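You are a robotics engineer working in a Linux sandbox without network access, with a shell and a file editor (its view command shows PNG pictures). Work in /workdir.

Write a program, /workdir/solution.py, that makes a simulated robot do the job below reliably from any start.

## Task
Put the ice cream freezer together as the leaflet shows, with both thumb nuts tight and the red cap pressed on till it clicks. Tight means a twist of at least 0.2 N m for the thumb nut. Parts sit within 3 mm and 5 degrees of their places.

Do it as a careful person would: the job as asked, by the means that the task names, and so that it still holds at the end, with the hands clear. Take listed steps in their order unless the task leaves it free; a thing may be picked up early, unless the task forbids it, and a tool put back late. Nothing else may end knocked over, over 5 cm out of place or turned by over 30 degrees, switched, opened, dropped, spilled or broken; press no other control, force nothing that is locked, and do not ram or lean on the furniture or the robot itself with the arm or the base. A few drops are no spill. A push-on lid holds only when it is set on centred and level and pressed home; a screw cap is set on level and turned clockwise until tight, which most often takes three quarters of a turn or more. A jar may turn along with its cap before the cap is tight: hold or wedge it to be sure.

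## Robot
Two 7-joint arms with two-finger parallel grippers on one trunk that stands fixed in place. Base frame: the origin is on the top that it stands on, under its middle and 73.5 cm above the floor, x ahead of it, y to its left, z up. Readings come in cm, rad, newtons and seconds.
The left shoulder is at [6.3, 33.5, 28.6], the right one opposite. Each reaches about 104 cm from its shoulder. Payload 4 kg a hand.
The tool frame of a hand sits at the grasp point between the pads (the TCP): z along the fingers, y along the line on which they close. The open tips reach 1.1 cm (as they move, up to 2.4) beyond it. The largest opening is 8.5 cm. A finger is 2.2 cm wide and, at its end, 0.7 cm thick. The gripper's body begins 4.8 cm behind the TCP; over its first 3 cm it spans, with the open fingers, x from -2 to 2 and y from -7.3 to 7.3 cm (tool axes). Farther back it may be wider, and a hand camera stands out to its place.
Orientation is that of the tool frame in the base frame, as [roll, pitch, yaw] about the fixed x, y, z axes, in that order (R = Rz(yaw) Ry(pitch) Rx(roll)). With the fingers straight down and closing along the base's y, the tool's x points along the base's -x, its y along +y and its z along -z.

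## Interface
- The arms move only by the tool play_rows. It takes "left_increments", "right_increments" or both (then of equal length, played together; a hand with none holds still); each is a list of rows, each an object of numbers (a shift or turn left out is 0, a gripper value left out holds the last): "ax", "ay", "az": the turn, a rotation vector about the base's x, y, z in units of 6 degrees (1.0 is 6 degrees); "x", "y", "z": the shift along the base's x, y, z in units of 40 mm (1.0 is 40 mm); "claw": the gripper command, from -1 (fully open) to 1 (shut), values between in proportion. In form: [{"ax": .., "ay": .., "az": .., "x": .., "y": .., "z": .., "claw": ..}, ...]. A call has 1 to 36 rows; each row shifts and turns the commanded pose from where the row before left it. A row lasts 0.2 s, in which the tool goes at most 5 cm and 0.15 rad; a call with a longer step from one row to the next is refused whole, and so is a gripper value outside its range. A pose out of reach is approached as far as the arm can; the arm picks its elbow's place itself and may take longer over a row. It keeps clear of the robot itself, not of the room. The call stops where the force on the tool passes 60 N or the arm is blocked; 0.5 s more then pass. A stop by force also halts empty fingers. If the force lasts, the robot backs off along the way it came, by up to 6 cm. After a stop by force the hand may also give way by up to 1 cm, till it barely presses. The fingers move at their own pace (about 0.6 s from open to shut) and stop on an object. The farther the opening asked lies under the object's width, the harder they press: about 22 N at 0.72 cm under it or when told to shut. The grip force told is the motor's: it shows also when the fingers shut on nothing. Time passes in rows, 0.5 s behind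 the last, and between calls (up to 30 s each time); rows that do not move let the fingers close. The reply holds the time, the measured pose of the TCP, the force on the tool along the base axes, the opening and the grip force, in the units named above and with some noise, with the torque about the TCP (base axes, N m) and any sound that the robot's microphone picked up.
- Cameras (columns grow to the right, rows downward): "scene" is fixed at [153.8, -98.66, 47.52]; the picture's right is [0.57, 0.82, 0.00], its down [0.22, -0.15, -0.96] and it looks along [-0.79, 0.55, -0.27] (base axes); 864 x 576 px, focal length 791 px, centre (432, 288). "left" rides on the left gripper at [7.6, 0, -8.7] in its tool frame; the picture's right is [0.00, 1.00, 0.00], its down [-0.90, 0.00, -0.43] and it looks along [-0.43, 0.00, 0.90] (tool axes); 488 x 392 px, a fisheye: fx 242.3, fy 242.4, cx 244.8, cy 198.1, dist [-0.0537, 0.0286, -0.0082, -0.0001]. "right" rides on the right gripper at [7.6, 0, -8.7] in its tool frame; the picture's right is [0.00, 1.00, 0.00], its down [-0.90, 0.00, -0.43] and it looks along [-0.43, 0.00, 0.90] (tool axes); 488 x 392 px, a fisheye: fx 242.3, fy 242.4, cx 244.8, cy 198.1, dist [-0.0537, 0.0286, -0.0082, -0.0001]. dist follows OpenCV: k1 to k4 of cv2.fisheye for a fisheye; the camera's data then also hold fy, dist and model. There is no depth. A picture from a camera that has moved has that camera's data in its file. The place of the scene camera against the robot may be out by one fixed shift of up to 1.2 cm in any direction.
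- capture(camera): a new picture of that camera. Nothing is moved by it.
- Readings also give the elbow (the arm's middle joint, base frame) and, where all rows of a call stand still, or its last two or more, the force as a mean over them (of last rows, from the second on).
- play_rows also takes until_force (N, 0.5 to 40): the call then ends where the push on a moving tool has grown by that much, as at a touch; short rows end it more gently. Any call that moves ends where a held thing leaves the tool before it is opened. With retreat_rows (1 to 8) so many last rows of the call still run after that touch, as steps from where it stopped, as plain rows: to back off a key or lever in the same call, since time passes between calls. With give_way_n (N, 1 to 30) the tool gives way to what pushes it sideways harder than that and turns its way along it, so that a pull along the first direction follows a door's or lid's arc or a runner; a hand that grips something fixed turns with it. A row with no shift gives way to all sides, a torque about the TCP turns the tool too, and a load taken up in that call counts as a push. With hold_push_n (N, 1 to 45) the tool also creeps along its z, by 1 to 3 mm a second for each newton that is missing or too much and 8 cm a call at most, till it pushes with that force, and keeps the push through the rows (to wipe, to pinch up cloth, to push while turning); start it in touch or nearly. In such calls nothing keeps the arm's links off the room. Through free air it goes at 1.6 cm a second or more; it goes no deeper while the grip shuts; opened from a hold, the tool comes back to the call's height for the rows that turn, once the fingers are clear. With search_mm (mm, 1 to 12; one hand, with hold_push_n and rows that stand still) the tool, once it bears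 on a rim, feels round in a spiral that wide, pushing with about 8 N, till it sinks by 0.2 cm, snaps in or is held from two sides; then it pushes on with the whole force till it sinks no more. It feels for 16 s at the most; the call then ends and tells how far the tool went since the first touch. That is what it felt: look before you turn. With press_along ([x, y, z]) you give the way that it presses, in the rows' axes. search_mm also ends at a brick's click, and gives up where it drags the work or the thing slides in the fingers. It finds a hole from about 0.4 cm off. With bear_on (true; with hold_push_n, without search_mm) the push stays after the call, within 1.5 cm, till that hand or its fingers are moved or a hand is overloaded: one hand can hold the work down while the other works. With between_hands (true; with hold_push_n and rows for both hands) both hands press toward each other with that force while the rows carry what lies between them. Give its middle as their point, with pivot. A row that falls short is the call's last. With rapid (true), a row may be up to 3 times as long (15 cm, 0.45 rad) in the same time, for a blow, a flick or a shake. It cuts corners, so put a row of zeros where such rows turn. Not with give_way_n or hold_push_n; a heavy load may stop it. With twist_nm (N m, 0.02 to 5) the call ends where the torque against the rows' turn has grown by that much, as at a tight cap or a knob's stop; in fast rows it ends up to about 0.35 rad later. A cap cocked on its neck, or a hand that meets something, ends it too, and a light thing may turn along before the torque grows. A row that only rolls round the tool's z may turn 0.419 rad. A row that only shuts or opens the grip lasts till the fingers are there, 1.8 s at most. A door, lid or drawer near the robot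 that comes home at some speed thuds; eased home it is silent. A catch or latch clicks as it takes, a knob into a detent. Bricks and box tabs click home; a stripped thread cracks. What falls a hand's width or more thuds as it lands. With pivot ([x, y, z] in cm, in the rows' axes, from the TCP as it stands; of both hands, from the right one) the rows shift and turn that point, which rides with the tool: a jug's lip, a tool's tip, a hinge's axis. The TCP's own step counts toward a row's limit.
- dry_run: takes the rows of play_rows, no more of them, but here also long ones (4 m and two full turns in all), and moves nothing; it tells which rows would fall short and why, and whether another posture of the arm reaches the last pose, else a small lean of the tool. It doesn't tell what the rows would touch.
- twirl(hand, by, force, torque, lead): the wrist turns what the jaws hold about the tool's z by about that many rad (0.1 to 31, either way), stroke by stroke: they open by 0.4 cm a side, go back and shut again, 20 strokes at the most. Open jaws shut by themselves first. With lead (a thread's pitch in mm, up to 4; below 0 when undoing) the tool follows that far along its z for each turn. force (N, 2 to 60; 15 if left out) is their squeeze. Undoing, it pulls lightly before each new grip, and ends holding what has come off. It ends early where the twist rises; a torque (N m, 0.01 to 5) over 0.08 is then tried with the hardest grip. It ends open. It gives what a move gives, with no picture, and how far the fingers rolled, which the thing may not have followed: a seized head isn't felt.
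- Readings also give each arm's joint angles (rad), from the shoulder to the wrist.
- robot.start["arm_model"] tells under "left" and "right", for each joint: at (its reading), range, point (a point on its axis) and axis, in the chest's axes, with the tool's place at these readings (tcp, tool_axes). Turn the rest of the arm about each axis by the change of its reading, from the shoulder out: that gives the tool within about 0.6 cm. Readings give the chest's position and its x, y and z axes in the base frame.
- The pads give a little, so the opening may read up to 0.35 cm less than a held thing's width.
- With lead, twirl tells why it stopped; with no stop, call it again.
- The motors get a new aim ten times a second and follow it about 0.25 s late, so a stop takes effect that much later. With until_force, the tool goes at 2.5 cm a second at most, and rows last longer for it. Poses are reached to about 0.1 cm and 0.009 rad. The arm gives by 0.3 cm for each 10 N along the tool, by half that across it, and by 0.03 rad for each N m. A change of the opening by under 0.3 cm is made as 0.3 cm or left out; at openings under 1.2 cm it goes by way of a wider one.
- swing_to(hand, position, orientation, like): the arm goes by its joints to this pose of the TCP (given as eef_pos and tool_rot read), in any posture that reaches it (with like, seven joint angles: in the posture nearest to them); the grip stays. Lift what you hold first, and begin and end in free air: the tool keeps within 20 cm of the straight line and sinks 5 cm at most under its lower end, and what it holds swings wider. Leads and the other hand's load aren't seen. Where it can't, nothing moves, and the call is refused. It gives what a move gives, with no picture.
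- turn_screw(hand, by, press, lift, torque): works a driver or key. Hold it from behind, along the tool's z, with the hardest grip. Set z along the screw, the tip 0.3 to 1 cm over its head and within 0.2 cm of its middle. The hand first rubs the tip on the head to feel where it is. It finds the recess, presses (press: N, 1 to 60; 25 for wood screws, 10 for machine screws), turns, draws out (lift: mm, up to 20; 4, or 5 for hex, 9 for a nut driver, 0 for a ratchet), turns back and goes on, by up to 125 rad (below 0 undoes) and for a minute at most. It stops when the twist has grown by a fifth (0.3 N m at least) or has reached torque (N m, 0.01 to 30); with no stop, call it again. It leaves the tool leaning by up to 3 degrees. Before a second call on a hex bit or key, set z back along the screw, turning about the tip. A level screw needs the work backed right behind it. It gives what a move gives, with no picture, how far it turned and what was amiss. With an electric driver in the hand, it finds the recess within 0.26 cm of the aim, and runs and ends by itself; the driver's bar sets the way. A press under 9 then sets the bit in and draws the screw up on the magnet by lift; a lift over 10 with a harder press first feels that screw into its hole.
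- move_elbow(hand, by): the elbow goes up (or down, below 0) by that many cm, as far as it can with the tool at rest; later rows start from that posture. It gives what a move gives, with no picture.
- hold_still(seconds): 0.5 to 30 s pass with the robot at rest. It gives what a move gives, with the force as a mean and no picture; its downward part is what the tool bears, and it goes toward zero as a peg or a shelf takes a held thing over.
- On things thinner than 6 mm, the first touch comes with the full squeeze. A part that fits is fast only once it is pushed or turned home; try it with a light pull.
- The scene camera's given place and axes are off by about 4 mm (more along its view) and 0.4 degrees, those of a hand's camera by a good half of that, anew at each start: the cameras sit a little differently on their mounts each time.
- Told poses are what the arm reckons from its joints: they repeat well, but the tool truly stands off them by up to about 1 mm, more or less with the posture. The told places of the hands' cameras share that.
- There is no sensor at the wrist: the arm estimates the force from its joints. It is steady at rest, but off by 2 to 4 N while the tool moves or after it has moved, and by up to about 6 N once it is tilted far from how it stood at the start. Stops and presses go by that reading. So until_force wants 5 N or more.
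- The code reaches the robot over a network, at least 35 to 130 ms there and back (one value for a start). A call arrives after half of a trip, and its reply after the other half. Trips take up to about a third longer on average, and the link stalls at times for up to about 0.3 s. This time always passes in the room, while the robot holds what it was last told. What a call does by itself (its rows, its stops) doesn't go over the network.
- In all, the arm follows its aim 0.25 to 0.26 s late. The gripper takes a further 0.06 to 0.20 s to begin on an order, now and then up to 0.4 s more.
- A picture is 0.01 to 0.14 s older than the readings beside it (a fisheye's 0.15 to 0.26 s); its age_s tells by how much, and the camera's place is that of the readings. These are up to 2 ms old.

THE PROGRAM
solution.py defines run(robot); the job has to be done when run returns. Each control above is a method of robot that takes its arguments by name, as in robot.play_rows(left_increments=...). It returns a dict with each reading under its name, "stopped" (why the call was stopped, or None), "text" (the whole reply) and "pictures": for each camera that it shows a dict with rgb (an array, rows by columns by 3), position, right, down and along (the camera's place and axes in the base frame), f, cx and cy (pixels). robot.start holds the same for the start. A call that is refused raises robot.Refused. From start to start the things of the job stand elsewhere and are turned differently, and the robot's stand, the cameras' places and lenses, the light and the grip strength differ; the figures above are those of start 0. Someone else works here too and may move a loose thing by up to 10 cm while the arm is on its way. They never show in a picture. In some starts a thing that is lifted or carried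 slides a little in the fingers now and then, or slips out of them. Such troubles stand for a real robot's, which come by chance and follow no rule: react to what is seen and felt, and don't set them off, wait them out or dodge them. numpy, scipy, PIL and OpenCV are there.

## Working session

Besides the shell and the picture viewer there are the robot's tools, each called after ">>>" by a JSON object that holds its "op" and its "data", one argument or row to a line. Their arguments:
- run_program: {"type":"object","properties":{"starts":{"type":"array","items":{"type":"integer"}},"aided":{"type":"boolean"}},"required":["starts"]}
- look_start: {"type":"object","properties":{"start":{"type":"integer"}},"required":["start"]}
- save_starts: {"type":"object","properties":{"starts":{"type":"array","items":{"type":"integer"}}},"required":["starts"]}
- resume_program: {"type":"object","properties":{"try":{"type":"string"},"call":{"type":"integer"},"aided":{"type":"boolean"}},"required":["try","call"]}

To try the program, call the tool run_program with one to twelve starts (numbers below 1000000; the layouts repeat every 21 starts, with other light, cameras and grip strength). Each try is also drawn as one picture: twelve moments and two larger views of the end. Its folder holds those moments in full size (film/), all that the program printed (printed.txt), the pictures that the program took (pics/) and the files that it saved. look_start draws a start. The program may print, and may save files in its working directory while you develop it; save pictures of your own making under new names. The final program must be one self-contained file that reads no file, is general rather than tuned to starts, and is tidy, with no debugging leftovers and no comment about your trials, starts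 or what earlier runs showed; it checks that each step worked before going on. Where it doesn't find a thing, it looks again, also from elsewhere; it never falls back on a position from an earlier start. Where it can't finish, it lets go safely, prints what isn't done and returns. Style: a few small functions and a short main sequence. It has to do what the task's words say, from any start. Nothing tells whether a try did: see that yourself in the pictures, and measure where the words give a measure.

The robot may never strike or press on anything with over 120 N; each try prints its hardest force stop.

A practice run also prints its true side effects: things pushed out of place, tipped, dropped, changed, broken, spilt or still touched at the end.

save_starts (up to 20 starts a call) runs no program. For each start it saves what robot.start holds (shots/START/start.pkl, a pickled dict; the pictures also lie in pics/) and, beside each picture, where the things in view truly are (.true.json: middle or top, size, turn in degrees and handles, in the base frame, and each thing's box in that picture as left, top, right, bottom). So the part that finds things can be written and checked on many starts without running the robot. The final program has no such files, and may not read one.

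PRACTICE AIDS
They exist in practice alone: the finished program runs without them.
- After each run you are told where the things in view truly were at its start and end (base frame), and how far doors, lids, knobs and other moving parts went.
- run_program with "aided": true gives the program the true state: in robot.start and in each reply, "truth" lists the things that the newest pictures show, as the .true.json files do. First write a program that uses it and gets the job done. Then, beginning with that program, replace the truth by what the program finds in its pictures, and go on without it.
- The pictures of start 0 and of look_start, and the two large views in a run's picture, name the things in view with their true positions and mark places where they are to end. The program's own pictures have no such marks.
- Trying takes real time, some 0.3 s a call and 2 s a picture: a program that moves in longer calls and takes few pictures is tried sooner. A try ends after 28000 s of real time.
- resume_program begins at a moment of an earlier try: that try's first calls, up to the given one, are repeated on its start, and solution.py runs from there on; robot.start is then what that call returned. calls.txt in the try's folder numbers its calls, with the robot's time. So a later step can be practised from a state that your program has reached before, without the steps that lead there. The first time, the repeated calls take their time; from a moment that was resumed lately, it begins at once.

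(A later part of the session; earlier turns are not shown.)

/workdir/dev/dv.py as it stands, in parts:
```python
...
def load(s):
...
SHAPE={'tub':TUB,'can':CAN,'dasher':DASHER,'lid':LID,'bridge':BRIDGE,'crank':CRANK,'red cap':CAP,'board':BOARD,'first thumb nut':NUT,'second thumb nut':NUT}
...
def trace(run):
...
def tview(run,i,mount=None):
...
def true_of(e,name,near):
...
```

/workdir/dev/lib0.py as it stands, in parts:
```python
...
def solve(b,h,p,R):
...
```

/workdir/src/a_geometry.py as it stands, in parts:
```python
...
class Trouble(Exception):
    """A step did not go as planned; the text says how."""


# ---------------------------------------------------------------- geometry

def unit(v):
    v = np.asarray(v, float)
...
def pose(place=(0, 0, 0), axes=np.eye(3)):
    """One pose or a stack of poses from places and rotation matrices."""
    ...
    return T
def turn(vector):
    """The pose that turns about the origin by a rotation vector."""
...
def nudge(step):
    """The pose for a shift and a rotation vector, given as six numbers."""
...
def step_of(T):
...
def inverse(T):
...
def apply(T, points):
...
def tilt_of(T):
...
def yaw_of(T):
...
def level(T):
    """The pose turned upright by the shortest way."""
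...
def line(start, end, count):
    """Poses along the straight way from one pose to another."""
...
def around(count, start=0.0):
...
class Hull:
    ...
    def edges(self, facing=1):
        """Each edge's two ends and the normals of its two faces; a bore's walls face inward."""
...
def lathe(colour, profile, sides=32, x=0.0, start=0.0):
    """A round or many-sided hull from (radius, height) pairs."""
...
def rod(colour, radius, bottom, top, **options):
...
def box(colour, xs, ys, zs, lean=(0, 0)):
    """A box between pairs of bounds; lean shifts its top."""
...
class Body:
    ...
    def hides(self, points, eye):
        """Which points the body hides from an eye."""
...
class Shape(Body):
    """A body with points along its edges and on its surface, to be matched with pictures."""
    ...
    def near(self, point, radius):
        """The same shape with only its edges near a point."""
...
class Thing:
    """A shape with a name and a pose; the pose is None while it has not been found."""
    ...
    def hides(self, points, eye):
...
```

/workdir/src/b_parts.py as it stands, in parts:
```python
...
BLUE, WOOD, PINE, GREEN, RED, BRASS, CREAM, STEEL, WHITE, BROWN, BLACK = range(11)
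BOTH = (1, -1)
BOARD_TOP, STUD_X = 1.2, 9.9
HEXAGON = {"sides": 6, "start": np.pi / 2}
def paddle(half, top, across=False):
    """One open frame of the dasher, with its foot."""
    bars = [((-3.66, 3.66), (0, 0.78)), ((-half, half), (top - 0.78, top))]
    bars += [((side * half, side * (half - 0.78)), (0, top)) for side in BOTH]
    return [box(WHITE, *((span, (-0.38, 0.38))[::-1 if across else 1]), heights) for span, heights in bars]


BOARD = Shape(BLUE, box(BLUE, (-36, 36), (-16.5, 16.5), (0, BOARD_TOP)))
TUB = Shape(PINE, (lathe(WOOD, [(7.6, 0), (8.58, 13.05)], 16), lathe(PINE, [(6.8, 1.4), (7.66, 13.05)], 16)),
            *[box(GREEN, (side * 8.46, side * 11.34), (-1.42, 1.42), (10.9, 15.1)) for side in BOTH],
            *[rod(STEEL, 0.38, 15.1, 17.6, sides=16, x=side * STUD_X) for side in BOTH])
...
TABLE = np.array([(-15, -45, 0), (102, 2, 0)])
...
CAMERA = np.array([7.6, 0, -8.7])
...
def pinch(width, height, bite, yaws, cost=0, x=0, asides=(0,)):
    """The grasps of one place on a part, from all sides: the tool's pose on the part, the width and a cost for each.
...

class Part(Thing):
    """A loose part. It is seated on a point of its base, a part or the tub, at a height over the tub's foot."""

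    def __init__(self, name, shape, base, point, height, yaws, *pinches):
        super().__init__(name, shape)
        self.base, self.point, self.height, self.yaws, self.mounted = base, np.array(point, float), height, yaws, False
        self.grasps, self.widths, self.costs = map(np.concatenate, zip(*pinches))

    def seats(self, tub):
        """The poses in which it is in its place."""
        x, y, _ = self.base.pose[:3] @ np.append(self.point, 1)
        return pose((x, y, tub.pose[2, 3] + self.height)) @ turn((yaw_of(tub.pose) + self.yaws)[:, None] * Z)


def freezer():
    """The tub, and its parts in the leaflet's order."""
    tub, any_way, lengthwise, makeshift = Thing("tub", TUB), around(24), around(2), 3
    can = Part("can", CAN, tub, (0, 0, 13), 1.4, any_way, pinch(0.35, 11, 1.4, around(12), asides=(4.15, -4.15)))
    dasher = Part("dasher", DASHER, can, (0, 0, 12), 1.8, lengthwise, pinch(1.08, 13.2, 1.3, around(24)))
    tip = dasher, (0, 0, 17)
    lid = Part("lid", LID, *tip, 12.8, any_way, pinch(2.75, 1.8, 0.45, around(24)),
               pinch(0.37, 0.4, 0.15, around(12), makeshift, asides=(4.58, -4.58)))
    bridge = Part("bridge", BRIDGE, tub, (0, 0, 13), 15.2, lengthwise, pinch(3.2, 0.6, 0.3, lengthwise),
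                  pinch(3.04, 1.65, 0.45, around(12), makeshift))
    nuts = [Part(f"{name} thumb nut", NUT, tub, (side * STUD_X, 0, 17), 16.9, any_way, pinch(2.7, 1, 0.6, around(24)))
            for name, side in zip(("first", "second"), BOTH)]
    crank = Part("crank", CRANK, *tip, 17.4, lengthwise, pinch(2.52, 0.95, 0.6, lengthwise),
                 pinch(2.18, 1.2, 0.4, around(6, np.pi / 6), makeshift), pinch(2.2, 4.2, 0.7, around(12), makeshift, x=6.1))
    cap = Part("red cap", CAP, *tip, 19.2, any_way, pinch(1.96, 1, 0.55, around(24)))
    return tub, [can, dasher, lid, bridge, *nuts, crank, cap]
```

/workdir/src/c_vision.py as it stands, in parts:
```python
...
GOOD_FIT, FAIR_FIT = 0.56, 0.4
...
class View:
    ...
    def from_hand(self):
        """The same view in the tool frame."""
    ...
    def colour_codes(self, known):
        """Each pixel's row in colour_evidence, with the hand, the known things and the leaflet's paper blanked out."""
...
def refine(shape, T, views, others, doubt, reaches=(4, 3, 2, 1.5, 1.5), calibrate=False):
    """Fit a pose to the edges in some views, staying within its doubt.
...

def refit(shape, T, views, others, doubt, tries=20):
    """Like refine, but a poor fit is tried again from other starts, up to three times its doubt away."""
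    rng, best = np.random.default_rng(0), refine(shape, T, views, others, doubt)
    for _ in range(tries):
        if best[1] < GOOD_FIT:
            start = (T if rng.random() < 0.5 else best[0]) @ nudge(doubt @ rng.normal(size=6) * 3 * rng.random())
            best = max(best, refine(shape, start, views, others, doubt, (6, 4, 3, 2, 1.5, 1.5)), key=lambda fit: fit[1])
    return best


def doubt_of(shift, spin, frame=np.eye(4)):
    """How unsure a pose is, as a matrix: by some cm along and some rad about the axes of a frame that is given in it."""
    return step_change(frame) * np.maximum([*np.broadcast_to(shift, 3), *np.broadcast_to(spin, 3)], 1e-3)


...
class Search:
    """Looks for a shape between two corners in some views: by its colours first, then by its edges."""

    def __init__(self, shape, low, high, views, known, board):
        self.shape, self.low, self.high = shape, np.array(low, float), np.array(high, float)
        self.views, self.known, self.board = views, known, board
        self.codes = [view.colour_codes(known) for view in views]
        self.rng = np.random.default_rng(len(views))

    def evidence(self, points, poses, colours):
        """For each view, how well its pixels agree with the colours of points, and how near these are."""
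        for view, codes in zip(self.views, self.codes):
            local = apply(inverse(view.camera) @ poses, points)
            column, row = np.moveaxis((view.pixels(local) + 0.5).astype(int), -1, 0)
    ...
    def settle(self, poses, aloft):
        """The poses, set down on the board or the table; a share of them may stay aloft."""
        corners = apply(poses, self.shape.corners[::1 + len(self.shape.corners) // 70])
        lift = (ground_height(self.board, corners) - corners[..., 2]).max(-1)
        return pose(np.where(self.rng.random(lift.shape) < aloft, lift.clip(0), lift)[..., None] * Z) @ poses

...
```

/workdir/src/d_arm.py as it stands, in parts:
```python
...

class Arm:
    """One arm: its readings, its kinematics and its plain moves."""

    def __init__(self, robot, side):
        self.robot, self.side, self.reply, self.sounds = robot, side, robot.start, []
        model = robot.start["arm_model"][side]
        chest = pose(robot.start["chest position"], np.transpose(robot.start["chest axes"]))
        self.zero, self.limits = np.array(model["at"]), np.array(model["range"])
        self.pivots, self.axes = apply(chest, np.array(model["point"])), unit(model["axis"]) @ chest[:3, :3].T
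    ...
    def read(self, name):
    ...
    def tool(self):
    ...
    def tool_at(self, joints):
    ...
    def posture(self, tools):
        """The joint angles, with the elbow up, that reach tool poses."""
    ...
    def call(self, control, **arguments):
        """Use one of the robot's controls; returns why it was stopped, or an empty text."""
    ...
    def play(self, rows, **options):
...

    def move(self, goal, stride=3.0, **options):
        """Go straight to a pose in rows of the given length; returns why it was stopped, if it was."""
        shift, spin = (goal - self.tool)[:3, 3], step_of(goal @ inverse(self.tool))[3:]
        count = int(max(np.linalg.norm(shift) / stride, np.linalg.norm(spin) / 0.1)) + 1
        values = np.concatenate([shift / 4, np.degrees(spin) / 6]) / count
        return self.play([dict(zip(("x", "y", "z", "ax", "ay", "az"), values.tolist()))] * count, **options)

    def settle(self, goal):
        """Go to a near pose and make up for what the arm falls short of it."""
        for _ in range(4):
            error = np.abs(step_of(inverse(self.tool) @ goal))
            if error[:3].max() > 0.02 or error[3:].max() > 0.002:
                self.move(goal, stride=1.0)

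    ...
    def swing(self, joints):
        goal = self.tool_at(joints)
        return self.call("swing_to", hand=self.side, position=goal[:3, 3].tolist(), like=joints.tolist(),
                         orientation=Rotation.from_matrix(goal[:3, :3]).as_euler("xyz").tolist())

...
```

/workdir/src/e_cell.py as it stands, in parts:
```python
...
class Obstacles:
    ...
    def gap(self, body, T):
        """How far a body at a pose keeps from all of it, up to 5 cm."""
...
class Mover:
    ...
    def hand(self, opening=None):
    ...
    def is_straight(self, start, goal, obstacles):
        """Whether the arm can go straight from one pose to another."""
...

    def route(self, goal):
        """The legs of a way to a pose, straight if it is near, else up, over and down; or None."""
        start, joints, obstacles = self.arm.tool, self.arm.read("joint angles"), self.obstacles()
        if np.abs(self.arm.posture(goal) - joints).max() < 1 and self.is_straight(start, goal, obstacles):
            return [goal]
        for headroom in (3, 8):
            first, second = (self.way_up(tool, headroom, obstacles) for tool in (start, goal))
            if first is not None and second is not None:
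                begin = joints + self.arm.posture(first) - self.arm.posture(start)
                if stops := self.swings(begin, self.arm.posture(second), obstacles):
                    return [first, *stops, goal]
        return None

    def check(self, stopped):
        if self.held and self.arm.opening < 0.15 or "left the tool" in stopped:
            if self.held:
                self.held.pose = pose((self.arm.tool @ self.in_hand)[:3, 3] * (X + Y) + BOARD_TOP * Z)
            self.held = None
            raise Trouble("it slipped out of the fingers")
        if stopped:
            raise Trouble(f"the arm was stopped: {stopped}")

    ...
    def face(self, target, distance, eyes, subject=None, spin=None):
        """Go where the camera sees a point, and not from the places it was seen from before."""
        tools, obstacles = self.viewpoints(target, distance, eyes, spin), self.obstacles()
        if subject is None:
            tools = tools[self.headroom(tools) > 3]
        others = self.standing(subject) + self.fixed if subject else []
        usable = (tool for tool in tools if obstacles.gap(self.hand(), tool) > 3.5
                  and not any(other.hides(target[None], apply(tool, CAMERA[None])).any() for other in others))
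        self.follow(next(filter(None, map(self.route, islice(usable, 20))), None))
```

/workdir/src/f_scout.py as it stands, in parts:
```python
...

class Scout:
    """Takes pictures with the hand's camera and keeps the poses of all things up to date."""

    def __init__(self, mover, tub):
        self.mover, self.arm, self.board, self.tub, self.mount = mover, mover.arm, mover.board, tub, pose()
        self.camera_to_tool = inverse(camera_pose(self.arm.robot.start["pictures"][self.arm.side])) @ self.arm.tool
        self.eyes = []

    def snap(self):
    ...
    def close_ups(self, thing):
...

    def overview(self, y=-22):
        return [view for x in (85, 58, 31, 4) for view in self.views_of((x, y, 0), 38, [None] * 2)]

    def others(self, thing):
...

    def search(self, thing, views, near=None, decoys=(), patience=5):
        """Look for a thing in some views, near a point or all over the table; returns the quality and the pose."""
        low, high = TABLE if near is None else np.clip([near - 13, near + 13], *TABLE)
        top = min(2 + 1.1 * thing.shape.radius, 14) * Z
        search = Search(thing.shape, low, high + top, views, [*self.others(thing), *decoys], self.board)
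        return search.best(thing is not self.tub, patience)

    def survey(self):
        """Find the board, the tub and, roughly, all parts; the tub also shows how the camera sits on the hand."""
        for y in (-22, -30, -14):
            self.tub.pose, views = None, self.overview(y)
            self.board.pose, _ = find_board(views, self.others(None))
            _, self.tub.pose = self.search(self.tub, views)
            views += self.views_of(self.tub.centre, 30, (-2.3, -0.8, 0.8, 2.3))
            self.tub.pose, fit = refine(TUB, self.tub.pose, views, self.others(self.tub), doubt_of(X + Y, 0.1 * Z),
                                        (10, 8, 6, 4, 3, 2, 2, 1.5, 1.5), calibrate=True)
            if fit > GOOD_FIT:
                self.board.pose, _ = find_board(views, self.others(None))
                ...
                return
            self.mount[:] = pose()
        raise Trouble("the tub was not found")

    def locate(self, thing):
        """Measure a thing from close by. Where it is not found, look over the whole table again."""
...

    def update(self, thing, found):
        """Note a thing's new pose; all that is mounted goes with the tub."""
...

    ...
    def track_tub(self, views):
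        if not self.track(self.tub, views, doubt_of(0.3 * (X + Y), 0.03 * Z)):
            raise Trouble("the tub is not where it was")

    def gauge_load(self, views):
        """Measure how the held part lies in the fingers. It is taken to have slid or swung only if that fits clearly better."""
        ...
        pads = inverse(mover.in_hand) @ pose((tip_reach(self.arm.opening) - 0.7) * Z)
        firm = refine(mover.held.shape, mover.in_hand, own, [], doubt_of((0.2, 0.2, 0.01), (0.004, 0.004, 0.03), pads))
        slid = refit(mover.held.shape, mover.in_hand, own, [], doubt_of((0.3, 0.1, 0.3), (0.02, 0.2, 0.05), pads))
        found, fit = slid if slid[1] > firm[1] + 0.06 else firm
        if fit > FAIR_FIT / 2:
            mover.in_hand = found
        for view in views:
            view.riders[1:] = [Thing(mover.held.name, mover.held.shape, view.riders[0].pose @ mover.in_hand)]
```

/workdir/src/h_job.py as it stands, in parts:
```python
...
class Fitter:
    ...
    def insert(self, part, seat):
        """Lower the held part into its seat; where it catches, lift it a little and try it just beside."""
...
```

```bash
cd /workdir && cp -r src tmp/src_030 && python - <<'E'
import re
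def sub(path,old,new,count=1):
    s=open(path).read()
    assert old in s,(path,old[:60])
    open(path,'w').write(s.replace(old,new,count))
a,b,c,d,e,f,g,h=['src/'+n for n in ('a_geometry.py','b_parts.py','c_vision.py','d_arm.py','e_cell.py','f_scout.py','g_hand.py','h_job.py')]
sub(a,'''    """A step did not go as planned; the text says how."""
''','''    """A step did not go as planned; the text says how."""


class Failure(Exception):
    """The job cannot be finished; the text says why."""
''')
# ---- parts
sub(b,'''    bars = [((-3.66, 3.66), (0, 0.78)), ((-half, half), (top - 0.78, top))]
    bars += [((side * half, side * (half - 0.78)), (0, top)) for side in BOTH]
    return [box(WHITE, *((span, (-0.38, 0.38))[::-1 if across else 1]), heights) for span, heights in bars]''',
'''    bars = [((-3.7, 3.7), (0, 0.8)), ((-half, half), (top - 0.63, top))]
    bars += [((side * half, side * (half - 0.96)), (0, top)) for side in BOTH]
    return [box(WHITE, *((span, (-0.34, 0.34))[::-1 if across else 1]), heights) for span, heights in bars]''')
s=open(b).read(); i=s.index('TUB = Shape'); j=s.index('TABLE = ')
open(b,'w').write(s[:i]+'''TUB = Shape(PINE, (lathe(WOOD, [(7.6, 0), (8.58, 13.04)], 16), lathe(PINE, [(6.8, 1.4), (7.66, 13.04)], 16)),
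            *[box(GREEN, (side * 8.48, side * 11.32), (-1.41, 1.41), (10.95, 15.1)) for side in BOTH],
            *[rod(STEEL, 0.41, 15.1, 17.52, sides=16, x=side * STUD_X) for side in BOTH])
CAN = Shape(STEEL, (rod(STEEL, 4.3, 0, 12.22), rod(BLACK, 3.97, 0.4, 12.22)))
DASHER = Shape(WHITE, *paddle(3.7, 10), *paddle(2.39, 7, across=True), rod(STEEL, 0.53, 0, 15.62, sides=16),
               rod(STEEL, 0.51, 15.62, 17.12, **HEXAGON), rod(STEEL, 0.36, 17.12, 18.16, sides=16))
LID = Shape(CREAM, (rod(CREAM, 4.77, 0, 1.12), rod(CREAM, 4.4, 0, 0.8)),
            (rod(CREAM, 1.36, 1.12, 2.3), rod(BLACK, 0.58, 1.12, 2.3)))
BRIDGE = Shape(GREEN, (rod(GREEN, 1.56, 0.95, 2.16), rod(BLACK, 0.59, 0.95, 2.16)),
               *[(box(GREEN, (0, side * 11.29), (-1.6, 1.6), (0, 0.95)), rod(BLACK, 0.46, 0, 0.95, x=side * STUD_X))
                 for side in BOTH])
NUT = Shape(BRASS, (rod(BRASS, 0.85, 0, 0.5), rod(BLACK, 0.39, 0, 0.5)),
            (lathe(BRASS, [(1.4, 0.5), (1.4, 1.44), (1.32, 1.5)]), rod(BLACK, 0.39, 0.5, 1.5)))
CRANK = Shape(GREEN, (rod(GREEN, 1.25, 0, 1.65, **HEXAGON), rod(BLACK, 0.5, 0, 1.65, **HEXAGON)),
              box(GREEN, (1.0, 6.96), (-0.64, 0.64), (0, 0.6)),
              lathe(BROWN, [(0.54, 0.6), (0.94, 2.8), (1.12, 4.2), (1.05, 5.1), (0.69, 5.66)], 24, x=6.15))
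CAP = Shape(RED, (lathe(RED, [(0.95, 0), (0.99, 1.37), (0.59, 1.8)]), rod(RED, 0.38, 0, 1.0)))

'''+s[j:])
s=open(b).read(); i=s.index('class Part(Thing)')
open(b,'w').write(s[:i]+'''class Part(Thing):
    """A loose part. It is seated on a spot of a part or the tub, at a height over the tub's foot.

    One that slides down the dasher's shaft on its way there follows the shaft's tip down to a height over its seat.
    """

    def __init__(self, name, shape, spot, height, yaws, *pinches, guide=None):
        super().__init__(name, shape)
        self.stages = ([guide] if guide else []) + [(spot, 0.0)]
        self.spot, self.height, self.yaws, self.mounted = spot, height, yaws, False
        self.grasps, self.widths, self.costs = map(np.concatenate, zip(*pinches))

    def seats(self, tub):
        """The poses in which it is in its place."""
        return pose(self.spot.place + (tub.pose[2, 3] + self.height) * Z) @ turn((yaw_of(tub.pose) + self.yaws)[:, None] * Z)


class Spot:
    """A point on a thing, with the edges round it by which it is measured."""

    def __init__(self, thing, point, radius):
        self.thing, self.point, self.edges = thing, np.array([*point, 1]), thing.shape.near(point, radius)

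    @property
    def place(self):
        return self.thing.pose[:3] @ self.point * (X + Y)


def freezer():
    """The tub, and its parts in the leaflet's order."""
    tub, any_way, lengthwise, makeshift = Thing("tub", TUB), around(24), around(2), 3
    middle = Spot(tub, (0, 0, 13), 20)
    can = Part("can", CAN, middle, 1.4, any_way, pinch(0.4, 11, 1.4, around(12), asides=(4.15, -4.15)))
    mouth = Spot(can, (0, 0, 12), 5)
    dasher = Part("dasher", DASHER, mouth, 1.8, lengthwise, pinch(1.08, 13.2, 1.3, around(24)))
    tip = Spot(dasher, (0, 0, 17), 2.5)
    lid = Part("lid", LID, mouth, 12.8, any_way, pinch(2.75, 1.8, 0.45, around(24)),
               pinch(0.37, 0.4, 0.15, around(12), makeshift, asides=(4.58, -4.58)), guide=(tip, 2.2))
    bridge = Part("bridge", BRIDGE, middle, 15.2, lengthwise, pinch(3.2, 0.6, 0.3, lengthwise),
                  pinch(3.04, 1.65, 0.45, around(12), makeshift), guide=(tip, 3.0))
    nuts = [Part(f"{name} thumb nut", NUT, Spot(tub, (side * STUD_X, 0, 17), 4), 16.9, any_way, pinch(2.65, 1, 0.6, around(24)))
            for name, side in zip(("first", "second"), BOTH)]
    crank = Part("crank", CRANK, tip, 17.4, lengthwise, pinch(2.52, 0.95, 0.6, lengthwise),
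                 pinch(2.18, 1.2, 0.4, around(6, np.pi / 6), makeshift), pinch(2.2, 4.2, 0.7, around(12), makeshift, x=6.15))
    cap = Part("red cap", CAP, Spot(crank, (0, 0, 1.6), 2.5), 19.2, any_way, pinch(2.0, 1, 0.55, around(24)))
    return tub, [can, dasher, lid, bridge, *nuts, crank, cap]


''')
# ---- vision
s=open(c).read(); i=s.index('def refit('); j=s.index('def doubt_of')
open(c,'w').write(s[:i]+'''def refit(shape, T, views, others, doubt, tries=20, enough=GOOD_FIT):
    """Like refine, but a fit that is not good enough is tried again from other starts, up to three times its doubt away."""
    best, merit = refine(shape, T, views, others, doubt), 0.0
    for step in np.random.default_rng(0).uniform(-1, 1, (tries, 6)) * np.linspace(1.5, 3, tries)[:, None]:
        if best[1] < enough:
            best = max(best, refine(shape, T @ nudge(doubt @ step), views, others, doubt, (8, 6, 4, 3, 2, 1.5, 1.5)),
                       key=lambda fit: fit[1] - 0.01 * np.linalg.norm(np.linalg.solve(doubt, step_of(inverse(T) @ fit[0]))))
    return best


'''.replace("best, merit = refine(shape, T, views, others, doubt), 0.0","best = refine(shape, T, views, others, doubt)")+s[j:])
sub(c,'''    """Looks for a shape between two corners in some views: by its colours first, then by its edges."""
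''','''    """Looks for a shape between two corners in some views: by its colours first, then by its edges.

    Between corners that are above the table, it may lie in or on the known things.
    """
''')
sub(c,'''        self.views, self.known, self.board = views, known, board
        self.codes = [view.colour_codes(known) for view in views]''','''        self.views, self.known, self.board, self.aloft = views, known, board, self.low[2] > 0
        self.codes = [view.colour_codes([thing for thing in known if thing.shape is shape or not self.aloft]) for view in views]''')
sub(c,"self.rng.random(lift.shape) < aloft,","self.rng.random(lift.shape) < aloft + self.aloft,")
# ---- arm
sub(d,'''class Arm:''','''def rows_between(start, goal, stride):
    """The rows of a straight move, each at most a stride long."""
    shift, spin = (goal - start)[:3, 3], step_of(goal @ inverse(start))[3:]
    count = int(max(np.linalg.norm(shift) / stride, np.linalg.norm(spin) / 0.1)) + 1
    values = np.concatenate([shift / 4, np.degrees(spin) / 6]) / count
    return [dict(zip(("x", "y", "z", "ax", "ay", "az"), values.tolist()))] * count


class Arm:''')
s=open(d).read(); i=s.index('    def move(self'); j=s.index('    def settle')
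open(d,'w').write(s[:i]+'''    def move(self, *goals, stride=3.0, **options):
        """Go straight from pose to pose; returns why the arm was stopped, if it was."""
        return self.play([row for leg in zip((self.tool, *goals), goals) for row in rows_between(*leg, stride)], **options)

'''+s[j:])
sub(d,'''        goal = self.tool_at(joints)
        return self.call("swing_to", hand=self.side, position=goal[:3, 3].tolist(), like=joints.tolist(),
                         orientation=Rotation.from_matrix(goal[:3, :3]).as_euler("xyz").tolist())''','''        """Go to a posture by the joints, or, where the robot will not, in rows along the same way."""
        way = self.tool_at(np.linspace(self.read("joint angles"), joints, 20)[1:])
        try:
            return self.call("swing_to", hand=self.side, position=way[-1, :3, 3].tolist(), like=joints.tolist(),
                             orientation=Rotation.from_matrix(way[-1, :3, :3]).as_euler("xyz").tolist())
        except Trouble:
            return self.move(*way)''')
# ---- cell
sub(e,'''    def route(self, goal):
        """The legs of a way to a pose, straight if it is near, else up, over and down; or None."""
        start, joints, obstacles = self.arm.tool, self.arm.read("joint angles"), self.obstacles()
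        if np.abs(self.arm.posture(goal) - joints).max() < 1 and self.is_straight(start, goal, obstacles):
            return [goal]
''','''    def low_road(self, start, goal, obstacles):
        """Straight legs that keep a load low while there is room and take it up only then; or None."""
        for via, lift in product(line(start, goal, 12)[::-1], (1.5, 5)):
            low, high = start[2, 3] + lift, max(start[2, 3] + lift, goal[2, 3])
            stops = [pose((height - tool[2, 3]) * Z) @ tool for tool, height in ((start, low), (via, low), (via, high), (goal, high))]
            roomy = all(obstacles.gap(body, stop @ mount) > 3.5 for body, mount in self.load() for stop in stops[1:2])
            if roomy and all(self.is_straight(*leg, obstacles) for leg in zip((start, *stops), (*stops, goal))):
                return [*stops, goal]
        return None

    def route(self, goal):
        """The legs of a way to a pose: straight if it is near, low with a load, else up, over and down; or None."""
        start, joints, obstacles = self.arm.tool, self.arm.read("joint angles"), self.obstacles()
        if np.abs(self.arm.posture(goal) - joints).max() < 1 and self.is_straight(start, goal, obstacles):
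            return [goal]
        if self.held and np.abs(self.arm.posture(start) - joints).max() < 1 and (legs := self.low_road(start, goal, obstacles)):
            return legs
'''.replace("obstacles.gap(body, stop @ mount) > 3.5 for body, mount in self.load() for stop in stops[1:2])","obstacles.gap(body, stops[1] @ mount) > 3.5 for body, mount in self.load())"))
sub(e,'''        usable = (tool for tool in tools if obstacles.gap(self.hand(), tool) > 3.5
                  and not any(other.hides(target[None], apply(tool, CAMERA[None])).any() for other in others))''',
'''        usable = (tool for screens in (others, []) for tool in tools if obstacles.gap(self.hand(), tool) > 3.5
                  and not any(screen.hides(target[None], apply(tool, CAMERA[None])).any() for screen in screens))''')
sub(e,"self.held.pose = pose((self.arm.tool @ self.in_hand)[:3, 3] * (X + Y) + BOARD_TOP * Z)","self.held.pose = pose((self.arm.tool @ self.in_hand)[:3, 3] * (X + Y) + BOARD_TOP * Z)")
# ---- scout
s=open(f).read(); i=s.index('    def search(self'); j=s.index('    def survey')
open(f,'w').write(s[:i]+'''    def search(self, thing, views, near=None, decoys=(), patience=5):
        """Look for a thing in some views, near a point or all over the table; returns the quality and the pose."""
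        low, high = TABLE if near is None else np.clip([near - 13, near + 13], *TABLE)
        top, known, loose = min(2 + 1.1 * thing.shape.radius, 14) * Z, [*self.others(thing), *decoys], thing is not self.tub
        found = Search(thing.shape, low, high + top, views, known, self.board).best(loose, patience)
        if loose and found[0] < FAIR_FIT:
            on_tub = Search(thing.shape, self.tub.centre - (11, 11, 8), self.tub.centre + 11, views, known, self.board)
            found = max(found, on_tub.best(loose, patience), key=lambda fit: fit[0] - 0.1 * (fit is not found))
        return found

'''+s[j:])
sub(f,'raise Trouble("the tub was not found")','raise Failure("the tub was not found")')
s=open(f).read(); i=s.index('    def locate(self'); j=s.index('    def update')
open(f,'w').write(s[:i]+'''    def examine(self, thing):
        """Measure a thing from close by, starting where it is thought to be; returns whether it was found."""
        for _ in range(3):
            aim = thing.centre
            quality, found = self.search(thing, self.close_ups(thing), aim, patience=60)
            if quality < FAIR_FIT / 2:
                break
            if tilt_of(found) * thing.shape.radius < 0.15:
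                found = level(found @ pose(thing.shape.middle)) @ pose(-thing.shape.middle)
            self.update(thing, found)
            if quality > FAIR_FIT and np.linalg.norm(thing.centre - aim) < 3:
                return True
        return False

    def locate(self, thing):
        """Measure a thing. Where it is not found, look over the whole table again."""
        decoys = []
        while not self.examine(thing):
            if len(decoys) == len(OVERVIEW_LINES):
                raise Failure(f"the {thing.name} was not found")
            self.update(thing, self.search(thing, self.overview(OVERVIEW_LINES[len(decoys)]), decoys=decoys, patience=30)[1])
            decoys.append(copy(thing))

'''+s[j:])
sub(f,"class Scout:","OVERVIEW_LINES = (-22, -30, -14)\n\n\nclass Scout:")
sub(f,"def overview(self, y=-22)","def overview(self, y)")
sub(f,"for y in (-22, -30, -14):","for y in OVERVIEW_LINES:")
sub(f,'''            raise Trouble("the tub is not where it was")''','''            self.locate(self.tub)
            raise Trouble("the tub was not where it had been")''')
s=open(f).read(); i=s.index('        firm = refine(')
open(f,'w').write(s[:i]+'''        firm = refine(mover.held.shape, mover.in_hand, own, [], doubt_of((0.2, 0.2, 0.01), (0.004, 0.004, 0.03), pads))
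        doubt = doubt_of((0.1, 0.05, 0.45), (0.01, 0.08, 0.02), pads)
        slid = refit(mover.held.shape, mover.in_hand, own, [], doubt, 30, max(firm[1] + 0.2, GOOD_FIT) * (firm[1] < GOOD_FIT))
        found, fit = slid if slid[1] > firm[1] + 0.07 else firm
        if fit > FAIR_FIT / 2:
            mover.in_hand = found
        for view in views:
            view.riders[1:] = [Thing(mover.held.name, mover.held.shape, view.riders[0].pose @ mover.in_hand)]


''')
E
python tools/build.py; cat > tools/u5.py <<'E'
import sys; sys.path.insert(0,'/workdir/dev')
from dv import *
import types
# in-hand gauge from the pose known at the pick, on every held picture
for run in sys.argv[1:]:
    tr=trace(run); start=None
    for i,e in enumerate(tr):
        if not e['held']: start=None; continue
        if start is None: start=e['in_hand']; k=0
        k+=1
        if k>3 and k%6: continue
        sh=SHAPE[e['held']]; v=tview(run,i)
        m=types.SimpleNamespace(held=Thing(e['held'],sh),in_hand=start); s=types.SimpleNamespace(mover=m,arm=types.SimpleNamespace(opening=e['opening']))
        t0=time.time(); Scout.gauge_load(s,[v]); t0=time.time()-t0
        T=e['tool']@m.in_hand; est=T[:3]@np.append(sh.middle,1); t=true_of(e,e['held'],est)
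        sh_=refine(sh,m.in_hand,[v.from_hand()],[],doubt_of(.001,.001),(1.5,))[1]
        if t: print(run,i,e['held'],f'share {sh_:.2f}','moved',step_of(m.in_hand@inverse(start))[3:]*57,(m.in_hand-start)[:3]@np.append(sh.middle,1),'err',est-t['centre'],f"tilt {np.degrees(tilt_of(T)):.1f} vs {t['tilt']} {t0:.1f}s")
E
export OMP_NUM_THREADS=1; python tools/u5.py 030_start7 030_start1 > tmp/o1 & python tools/u5.py 030_start13 030_start9 > tmp/o2; wait; cat tmp/o1 tmp/o2 | cut -c5-
```

```text
1351 lines
start7 16 can share 0.50 moved [-0.02 -0.22 -0.56] [-0.04  0.07  0.01] err [-0.06 -0.07  0.04] tilt 0.6 vs 0 0.5s
start7 17 can share 0.69 moved [0.07 0.01 0.04] [-0.01  0.08 -0.  ] err [-0.09 -0.04  0.09] tilt 0.1 vs 1 0.0s
start7 18 can share 0.68 moved [-0.15 -0.02 -0.3 ] [-0.02  0.11  0.01] err [-0.09 -0.11  0.13] tilt 0.1 vs 0 0.0s
start7 25 dasher share 0.57 moved [ 0.05  0.02 -0.03] [ 0.08 -0.03  0.  ] err [-0.03 -0.03  0.13] tilt 0.5 vs 0 0.0s
start7 26 dasher share 0.57 moved [-0.01 -0.   -0.19] [ 0.11 -0.04  0.  ] err [0.02 0.01 0.16] tilt 0.5 vs 0 0.0s
start7 27 dasher share 0.56 moved [ 0.01  0.11 -0.11] [ 0.11 -0.04  0.  ] err [0.03 0.   0.12] tilt 0.4 vs 0 1.0s
start7 30 dasher share 0.57 moved [-0.02  0.01 -0.45] [ 0.06 -0.04  0.  ] err [-0.01 -0.08  0.14] tilt 0.9 vs 1 0.0s
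start7 40 lid share 0.83 moved [ 0.13 -0.04 -2.09] [ 0.1  -0.03 -0.  ] err [-0.06 -0.09 -0.04] tilt 0.7 vs 0 0.0s
start7 41 lid share 0.76 moved [ 0.05 -0.06 -1.31] [ 0.11 -0.03 -0.01] err [-0.05 -0.03  0.05] tilt 0.5 vs 0 0.0s
start7 42 lid share 0.75 moved [ 0.06 -0.04 -1.4 ] [ 0.11 -0.03 -0.01] err [-0.05 -0.03  0.04] tilt 0.5 vs 0 0.0s
start7 45 lid share 0.76 moved [ 0.12 -0.01 -1.57] [ 0.12 -0.02 -0.  ] err [ 0.03 -0.1  -0.01] tilt 0.4 vs 0 0.0s
start7 51 lid share 0.31 moved [ 0.08 10.41 -0.07] [ 0.26  0.   -0.49] err [-0.02  0.06  0.35] tilt 5.9 vs 4 0.6s
start7 57 lid share 0.28 moved [-0.26 10.74  0.8 ] [ 0.32  0.01 -0.44] err [0.05 0.01 0.32] tilt 13.3 vs 0 0.6s
start7 63 lid share 0.24 moved [-0.57  6.92  0.25] [ 0.06 -0.   -0.73] err [0.03 0.04 0.68] tilt 17.6 vs 0 0.6s
start7 69 lid share 0.23 moved [-0.45  8.11  0.7 ] [ 0.33 -0.01 -0.5 ] err [0.03 0.05 0.33] tilt 18.8 vs 0 0.6s
start7 75 lid share 0.23 moved [ 0.28  9.12 -0.1 ] [ 0.34 -0.01 -0.52] err [0.08 0.1  0.31] tilt 17.9 vs 1 0.6s
start7 80 lid share 0.79 moved [ 1.24 -0.24 -1.54] [ 0.17 -0.11  0.09] err [-0.04 -0.1   0.05] tilt 0.2 vs 0 0.1s
start7 81 lid share 0.82 moved [ 1.09 -0.25 -1.4 ] [ 0.16 -0.11  0.1 ] err [-0.05 -0.04  0.04] tilt 0.2 vs 0 0.1s
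start7 82 lid share 0.81 moved [ 1.11 -0.28 -1.38] [ 0.16 -0.11  0.11] err [-0.05 -0.04  0.04] tilt 0.2 vs 0 0.1s
start7 85 lid share 0.79 moved [ 1.06 -0.18 -1.56] [ 0.17 -0.1   0.11] err [-0.01 -0.12  0.05] tilt 0.3 vs 0 0.1s
start7 91 lid share 0.80 moved [ 1.09 -0.14 -1.69] [ 0.16 -0.1   0.11] err [-0.02 -0.03  0.04] tilt 0.5 vs 1 0.1s
start7 97 lid share 0.74 moved [ 1.23 -0.09 -1.82] [ 0.16 -0.1   0.08] err [-0.06 -0.12  0.07] tilt 0.1 vs 0 0.1s
start7 103 lid share 0.72 moved [ 1.35  2.38 -1.91] [ 0.19 -0.1   0.06] err [-0.04 -0.06  0.13] tilt 0.5 vs 0 0.1s
start7 109 lid share 0.70 moved [ 1.03  7.42 -1.71] [ 0.25 -0.09  0.03] err [-0.04 -0.06  0.07] tilt 0.2 vs 0 0.1s
start7 118 bridge share 0.61 moved [0.22 0.57 0.07] [ 0.11 -0.04  0.2 ] err [-0.06 -0.06 -0.1 ] tilt 0.9 vs 0 0.4s
start7 119 bridge share 0.55 moved [ 0.03 -0.04  0.04] [ 0.12 -0.04  0.  ] err [-0.07 -0.01  0.03] tilt 0.8 vs 1 0.4s
start7 120 bridge share 0.55 moved [ 0.04 -0.06  0.  ] [ 0.13 -0.04  0.  ] err [-0.07 -0.02  0.03] tilt 0.8 vs 1 0.4s
start7 123 bridge share 0.56 moved [ 0.01  0.04 -0.  ] [ 0.11 -0.03  0.  ] err [-0.11  0.01  0.02] tilt 0.4 vs 1 0.4s
start7 135 first thumb nut share 0.71 moved [ 0.02  0.02 -0.04] [ 0.09 -0.05  0.  ] err [-0.04 -0.1   0.03] tilt 1.5 vs 0 0.0s
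start7 136 first thumb nut share 0.58 moved [ 0.01 -0.08 -0.03] [ 0.09 -0.04 -0.  ] err [-0.09 -0.09 -0.01] tilt 1.6 vs 2 0.0s
start7 137 first thumb nut share 0.57 moved [ 0.01  0.02 -0.08] [ 0.09 -0.04  0.  ] err [-0.07 -0.07  0.03] tilt 1.2 vs 1 0.0s
start7 140 first thumb nut share 0.59 moved [ 0.02 -0.02 -0.09] [ 0.1  -0.04 -0.  ] err [-0.06 -0.06  0.04] tilt 1.3 vs 1 0.0s
start7 156 second thumb nut share 0.59 moved [ 0.01 -0.05  0.01] [ 0.13 -0.02 -0.  ] err [-0.02 -0.05  0.06] tilt 1.7 vs 1 0.0s
start7 157 second thumb nut share 0.59 moved [ 0.   -0.04 -0.11] [ 0.12 -0.01 -0.  ] err [ 0.01 -0.04  0.03] tilt 1.7 vs 3 0.0s
start7 158 second thumb nut share 0.53 moved [-0.01 -0.03  0.06] [ 0.13 -0.02 -0.  ] err [-0.02 -0.07  0.  ] tilt 1.7 vs 3 0.5s
start7 161 second thumb nut share 0.46 moved [-0.01 -0.02  0.02] [ 0.12 -0.01 -0.  ] err [-0.06 -0.05  0.01] tilt 1.6 vs 3 0.5s
start7 167 second thumb nut share 0.56 moved [-0.71  2.77  0.21] [0.26 0.   0.04] err [ 0.08 -0.07  0.14] tilt 1.4 vs 1 0.5s
start7 182 crank share 0.58 moved [-0.21  2.82  0.64] [ 0.31 -0.04 -0.37] err [-0.05 -0.1   0.3 ] tilt 2.7 vs 0 0.1s
start7 183 crank share 0.41 moved [ 0.12 -3.39  0.09] [ 0.21 -0.02 -0.71] err [-0.03 -0.33  0.61] tilt 2.0 vs 5 0.5s
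start7 184 crank share 0.39 moved [-0.32  1.42  0.16] [ 0.21 -0.06 -0.2 ] err [-0.07 -0.16  0.14] tilt 6.6 vs 5 0.5s
start7 193 red cap share 0.51 moved [0.04 0.03 0.04] [0.14 0.04 0.  ] err [-0.03 -0.05  0.  ] tilt 1.3 vs 0 0.3s
start7 194 red cap share 0.46 moved [0.03 0.03 0.02] [ 0.16  0.04 -0.  ] err [-0.08 -0.08  0.01] tilt 0.8 vs 1 0.3s
start7 195 red cap share 0.45 moved [0.03 0.03 0.05] [0.15 0.03 0.  ] err [-0.11 -0.09  0.03] tilt 0.3 vs 1 0.3s
start1 16 can share 0.75 moved [-0.13 -0.28  0.59] [0.02 0.17 0.01] err [-0.02 -0.03  0.04] tilt 0.7 vs 0 0.0s
start13 16 can share 0.53 moved [ 0.01 -0.1  -1.01] [-0.09  0.07  0.  ] err [ 0.   -0.14 -0.03] tilt 0.0 vs 0 0.5s
start13 17 can share 0.80 moved [-0.22 -0.11  0.53] [-0.09  0.09  0.02] err [ 0.   -0.02 -0.03] tilt 0.3 vs 1 0.0s
start13 18 can share 0.76 moved [-0.32 -0.07  0.62] [-0.09  0.11  0.02] err [-0.02 -0.1  -0.02] tilt 0.4 vs 1 0.0s
start13 25 dasher share 0.62 moved [ 0.23 -0.01 -0.24] [ 0.02 -0.07  0.  ] err [ 0.01 -0.14 -0.02] tilt 0.3 vs 0 0.0s
start13 26 dasher share 0.60 moved [ 0.28 -0.03  3.6 ] [-0.02 -0.07  0.  ] err [-0.04 -0.03 -0.06] tilt 0.2 vs 0 0.0s
start13 27 dasher share 0.58 moved [ 0.27 -0.06  3.41] [-0.03 -0.07  0.  ] err [-0.07 -0.08 -0.09] tilt 0.2 vs 0 0.0s
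start13 31 dasher share 0.32 moved [-0.37 -1.6   1.01] [-0.03 -0.04  1.35] err [ 0.06 -0.09  0.14] tilt 1.4 vs 0 0.8s
start13 48 dasher share 0.54 moved [-0.62  3.92  0.45] [ 0.08 -0.13  0.69] err [ 0.05  0.08 -0.54] tilt 95.7 vs 101 0.6s
start13 53 dasher share 0.63 moved [ 0.2  -0.1   0.54] [ 0.02 -0.05  0.  ] err [-0.02 -0.16 -0.01] tilt 0.2 vs 0 0.0s
start13 54 dasher share 0.63 moved [0.17 0.42 4.83] [-0.04 -0.04  0.26] err [-0.13  0.   -0.2 ] tilt 1.0 vs 1 0.4s
start13 55 dasher share 0.63 moved [0.17 0.57 4.98] [-0.04 -0.04  0.25] err [-0.08 -0.07 -0.19] tilt 0.8 vs 0 0.4s
start13 62 lid share 0.84 moved [-0.04  0.06  0.07] [-0.11 -0.08  0.01] err [-0.07 -0.13 -0.02] tilt 0.3 vs 0 0.0s
start13 63 lid share 0.77 moved [-0.07 -0.14  0.31] [-0.11 -0.08  0.  ] err [ 0.06 -0.03  0.05] tilt 0.1 vs 0 0.0s
start13 64 lid share 0.78 moved [-0.07 -0.14  0.3 ] [-0.11 -0.08  0.  ] err [ 0.06 -0.03  0.05] tilt 0.1 vs 0 0.0s
start13 67 lid share 0.77 moved [ 0.28 -4.43 -0.28] [-0.15 -0.08  0.01] err [ 0.06 -0.09  0.02] tilt 0.8 vs 1 0.0s
start13 83 bridge share 0.64 moved [-0.04 -0.15  0.04] [ 0.06 -0.05  0.  ] err [ 0.01 -0.03  0.02] tilt 0.3 vs 0 0.0s
start13 84 bridge share 0.76 moved [-0.47  1.18  0.15] [ 0.18 -0.08  0.62] err [-0.01 -0.04  0.  ] tilt 1.4 vs 1 0.1s
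start13 85 bridge share 0.75 moved [-0.54  1.18  0.18] [ 0.18 -0.08  0.62] err [-0.01 -0.04  0.01] tilt 1.5 vs 1 0.1s
start13 94 first thumb nut share 0.65 moved [ 0.19 -3.35 -0.01] [ 0.02 -0.06 -0.11] err [ 0.01 -0.06  0.17] tilt 2.0 vs 3 0.4s
start13 95 first thumb nut share 0.72 moved [ 0.14 -3.4   0.  ] [-0.01 -0.06 -0.08] err [ 0.06 -0.09  0.09] tilt 0.8 vs 0 0.0s
start13 96 first thumb nut share 0.71 moved [ 0.18 -3.4  -0.01] [-0.01 -0.06 -0.07] err [ 0.04 -0.14  0.09] tilt 0.5 vs 1 0.0s
start13 99 first thumb nut share 0.69 moved [ 0.16 -3.29  0.  ] [-0.01 -0.06 -0.07] err [ 0.07 -0.08  0.11] tilt 0.9 vs 0 0.4s
start13 105 first thumb nut share 0.69 moved [ 0.13 -4.69 -0.02] [-0.01 -0.06 -0.08] err [ 0.09 -0.03  0.14] tilt 0.8 vs 0 0.0s
start13 111 first thumb nut share 0.67 moved [ 0.14 -3.93 -0.02] [ 0.01 -0.06 -0.08] err [ 0.04 -0.04  0.12] tilt 0.7 vs 0 0.4s
start13 117 first thumb nut share 0.68 moved [-0.74 -1.6   1.43] [-0.   -0.06 -0.29] err [ 0.05 -0.11  0.18] tilt 3.5 vs 3 0.0s
start13 123 first thumb nut share 0.66 moved [ 0.2  -6.08  0.01] [-0.02 -0.06 -0.22] err [ 0.1  -0.1   0.08] tilt 1.2 vs 0 0.0s
start13 129 first thumb nut share 0.65 moved [-0.62 -4.43  1.42] [-0.   -0.06 -0.29] err [ 0.03 -0.05  0.14] tilt 2.8 vs 2 0.0s
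start13 136 first thumb nut share 0.61 moved [ 0.12 -4.68  0.02] [-0.03 -0.   -0.08] err [ 0.06 -0.06  0.13] tilt 1.7 vs 0 0.4s
start13 137 first thumb nut share 0.71 moved [ 0.11 -5.08  0.04] [-0.05 -0.01 -0.07] err [ 0.03 -0.11  0.08] tilt 3.0 vs 4 0.0s
start13 138 first thumb nut share 0.71 moved [ 0.12 -5.07  0.03] [-0.05 -0.01 -0.06] err [ 0.02 -0.08  0.06] tilt 2.7 vs 3 0.0s
start13 141 first thumb nut share 0.66 moved [ 0.13 -5.03 -0.  ] [-0.05 -0.01 -0.07] err [ 0.02 -0.13  0.05] tilt 2.9 vs 3 0.0s
start13 147 first thumb nut share 0.64 moved [ 0.    0.06 -0.07] [ 0.13 -0.01  0.  ] err [ 0.24 -0.03  0.31] tilt 1.2 vs 0 0.0s
start13 153 first thumb nut share 0.73 moved [0.03 0.44 0.03] [-0.   -0.01  0.23] err [ 0.07 -0.04  0.17] tilt 1.2 vs 0 0.0s
start13 159 first thumb nut share 0.68 moved [ 0.   -0.41  0.05] [-0.06 -0.01  0.24] err [ 0.14 -0.06  0.14] tilt 1.0 vs 1 0.0s
start13 165 first thumb nut share 0.70 moved [ 0.69 -2.27 -1.77] [-0.07 -0.01  0.3 ] err [ 0.12 -0.11  0.23] tilt 1.0 vs 2 0.0s
start13 171 first thumb nut share 0.73 moved [-0.   -2.09  0.04] [-0.11 -0.01  0.25] err [ 0.07 -0.05  0.1 ] tilt 3.4 vs 3 0.0s
start13 181 first thumb nut share 0.70 moved [-0.24 -1.97 -0.05] [-0.03 -0.09 -0.09] err [ 0.03 -0.12  0.14] tilt 4.2 vs 1 0.0s
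start13 182 first thumb nut share 0.64 moved [-0.01 -0.1   0.01] [-0.09 -0.08 -0.  ] err [-0.04 -0.13  0.03] tilt 2.6 vs 3 0.0s
start13 183 first thumb nut share 0.64 moved [-0.01 -0.09 -0.02] [-0.09 -0.08 -0.  ] err [-0.01 -0.1   0.09] tilt 2.3 vs 3 0.0s
start13 186 first thumb nut share 0.59 moved [-0.01 -0.12 -0.03] [-0.03 -0.08 -0.  ] err [ 0.08 -0.14  0.08] tilt 2.4 vs 0 0.0s
start13 192 first thumb nut share 0.59 moved [-0.   -0.11 -0.09] [-0.01 -0.08 -0.  ] err [ 0.06 -0.16  0.12] tilt 2.8 vs 0 0.0s
start13 198 first thumb nut share 0.63 moved [ 0.   -0.11 -0.05] [-0.   -0.08 -0.  ] err [ 0.03 -0.14  0.11] tilt 2.4 vs 0 0.0s
start13 204 first thumb nut share 0.68 moved [ 0.04 -2.85 -0.07] [-0.01 -0.08  0.  ] err [ 0.09 -0.11  0.18] tilt 0.6 vs 0 0.0s
start13 210 first thumb nut share 0.72 moved [-0.56  4.35  1.36] [-0.02 -0.08 -0.3 ] err [ 0.14 -0.15  0.14] tilt 2.6 vs 2 0.0s
start13 218 first thumb nut share 0.70 moved [ 0.03 -0.08  0.11] [-0.14 -0.07 -0.  ] err [ 0.03 -0.13  0.06] tilt 1.3 vs 0 0.0s
start13 219 first thumb nut share 0.73 moved [ 0.02 -0.08  0.03] [-0.14 -0.06 -0.  ] err [-0.02 -0.14 -0.02] tilt 1.9 vs 2 0.0s
start13 220 first thumb nut share 0.73 moved [ 0.03 -0.07  0.02] [-0.14 -0.06 -0.  ] err [ 0.   -0.15  0.06] tilt 2.3 vs 2 0.0s
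start13 223 first thumb nut share 0.66 moved [ 0.01 -0.1   0.02] [-0.17 -0.07 -0.  ] err [ 0.1  -0.07  0.14] tilt 2.2 vs 1 0.0s
start13 229 first thumb nut share 0.62 moved [ 0.01 -0.04  0.08] [-0.07 -0.07  0.  ] err [ 0.24 -0.06  0.37] tilt 2.4 vs 1 0.0s
start13 235 first thumb nut share 0.64 moved [ 0.63 -7.46 -1.78] [-0.23 -0.07  0.38] err [ 0.09 -0.1   0.28] tilt 1.5 vs 1 0.0s
start13 241 first thumb nut share 0.48 moved [  1.54 -16.45  -2.25] [-0.47 -0.07  0.72] err [ 0.02 -0.13  0.18] tilt 1.0 vs 1 0.4s
start9 19 can share 0.64 moved [-0.3  -0.08  0.58] [-0.01  0.02  0.03] err [ 0.09 -0.1   0.1 ] tilt 0.1 vs 0 0.0s
start9 20 can share 0.77 moved [-0.13  0.02  0.04] [ 0.01 -0.    0.02] err [-0.03 -0.    0.18] tilt 0.2 vs 1 0.0s
start9 21 can share 0.75 moved [-0.42  0.03  0.53] [0.01 0.04 0.03] err [ 0.04 -0.05  0.11] tilt 0.1 vs 0 0.0s
start9 28 dasher share 0.68 moved [ 0.08  0.29 -0.06] [-0.1  -0.05 -0.  ] err [-0.04 -0.    0.01] tilt 0.3 vs 0 0.0s
start9 33 dasher share 0.68 moved [-0.04 -0.1  -0.03] [ 0.01 -0.04  0.  ] err [ 0.01 -0.01 -0.02] tilt 0.0 vs 0 0.0s
start9 34 dasher share 0.63 moved [ 0.   -0.01  0.02] [ 0.02 -0.04  0.  ] err [ 0.03 -0.02  0.03] tilt 0.2 vs 0 0.0s
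start9 35 dasher share 0.66 moved [-0.04 -0.05 -0.03] [ 0.01 -0.04  0.  ] err [ 0.07 -0.03  0.01] tilt 0.3 vs 0 0.0s
start9 39 dasher share 0.41 moved [ 0.49 -0.43  0.11] [-0.31 -0.01 -0.94] err [ 0.05 -0.01  0.04] tilt 1.1 vs 0 0.8s
start9 40 dasher share 0.55 moved [ 0.14 -4.52  1.81] [-0.56 -0.03 -1.03] err [-0.07 -0.08  0.05] tilt 30.2 vs 30 0.8s
start9 41 dasher share 0.59 moved [ 0.06 -4.73  1.68] [-0.56 -0.02 -1.02] err [-0.12 -0.04  0.04] tilt 30.0 vs 30 0.7s
start9 44 dasher share 0.36 moved [-0.85  0.01 -0.98] [-0.05  0.14  0.74] err [ 1.15  0.61 -2.14] tilt 60.4 vs 99 0.8s
start9 55 dasher share 0.45 moved [-0.02  0.02 -0.25] [0.04 0.   0.  ] err [0.07 0.   0.05] tilt 144.8 vs 145 0.5s
```

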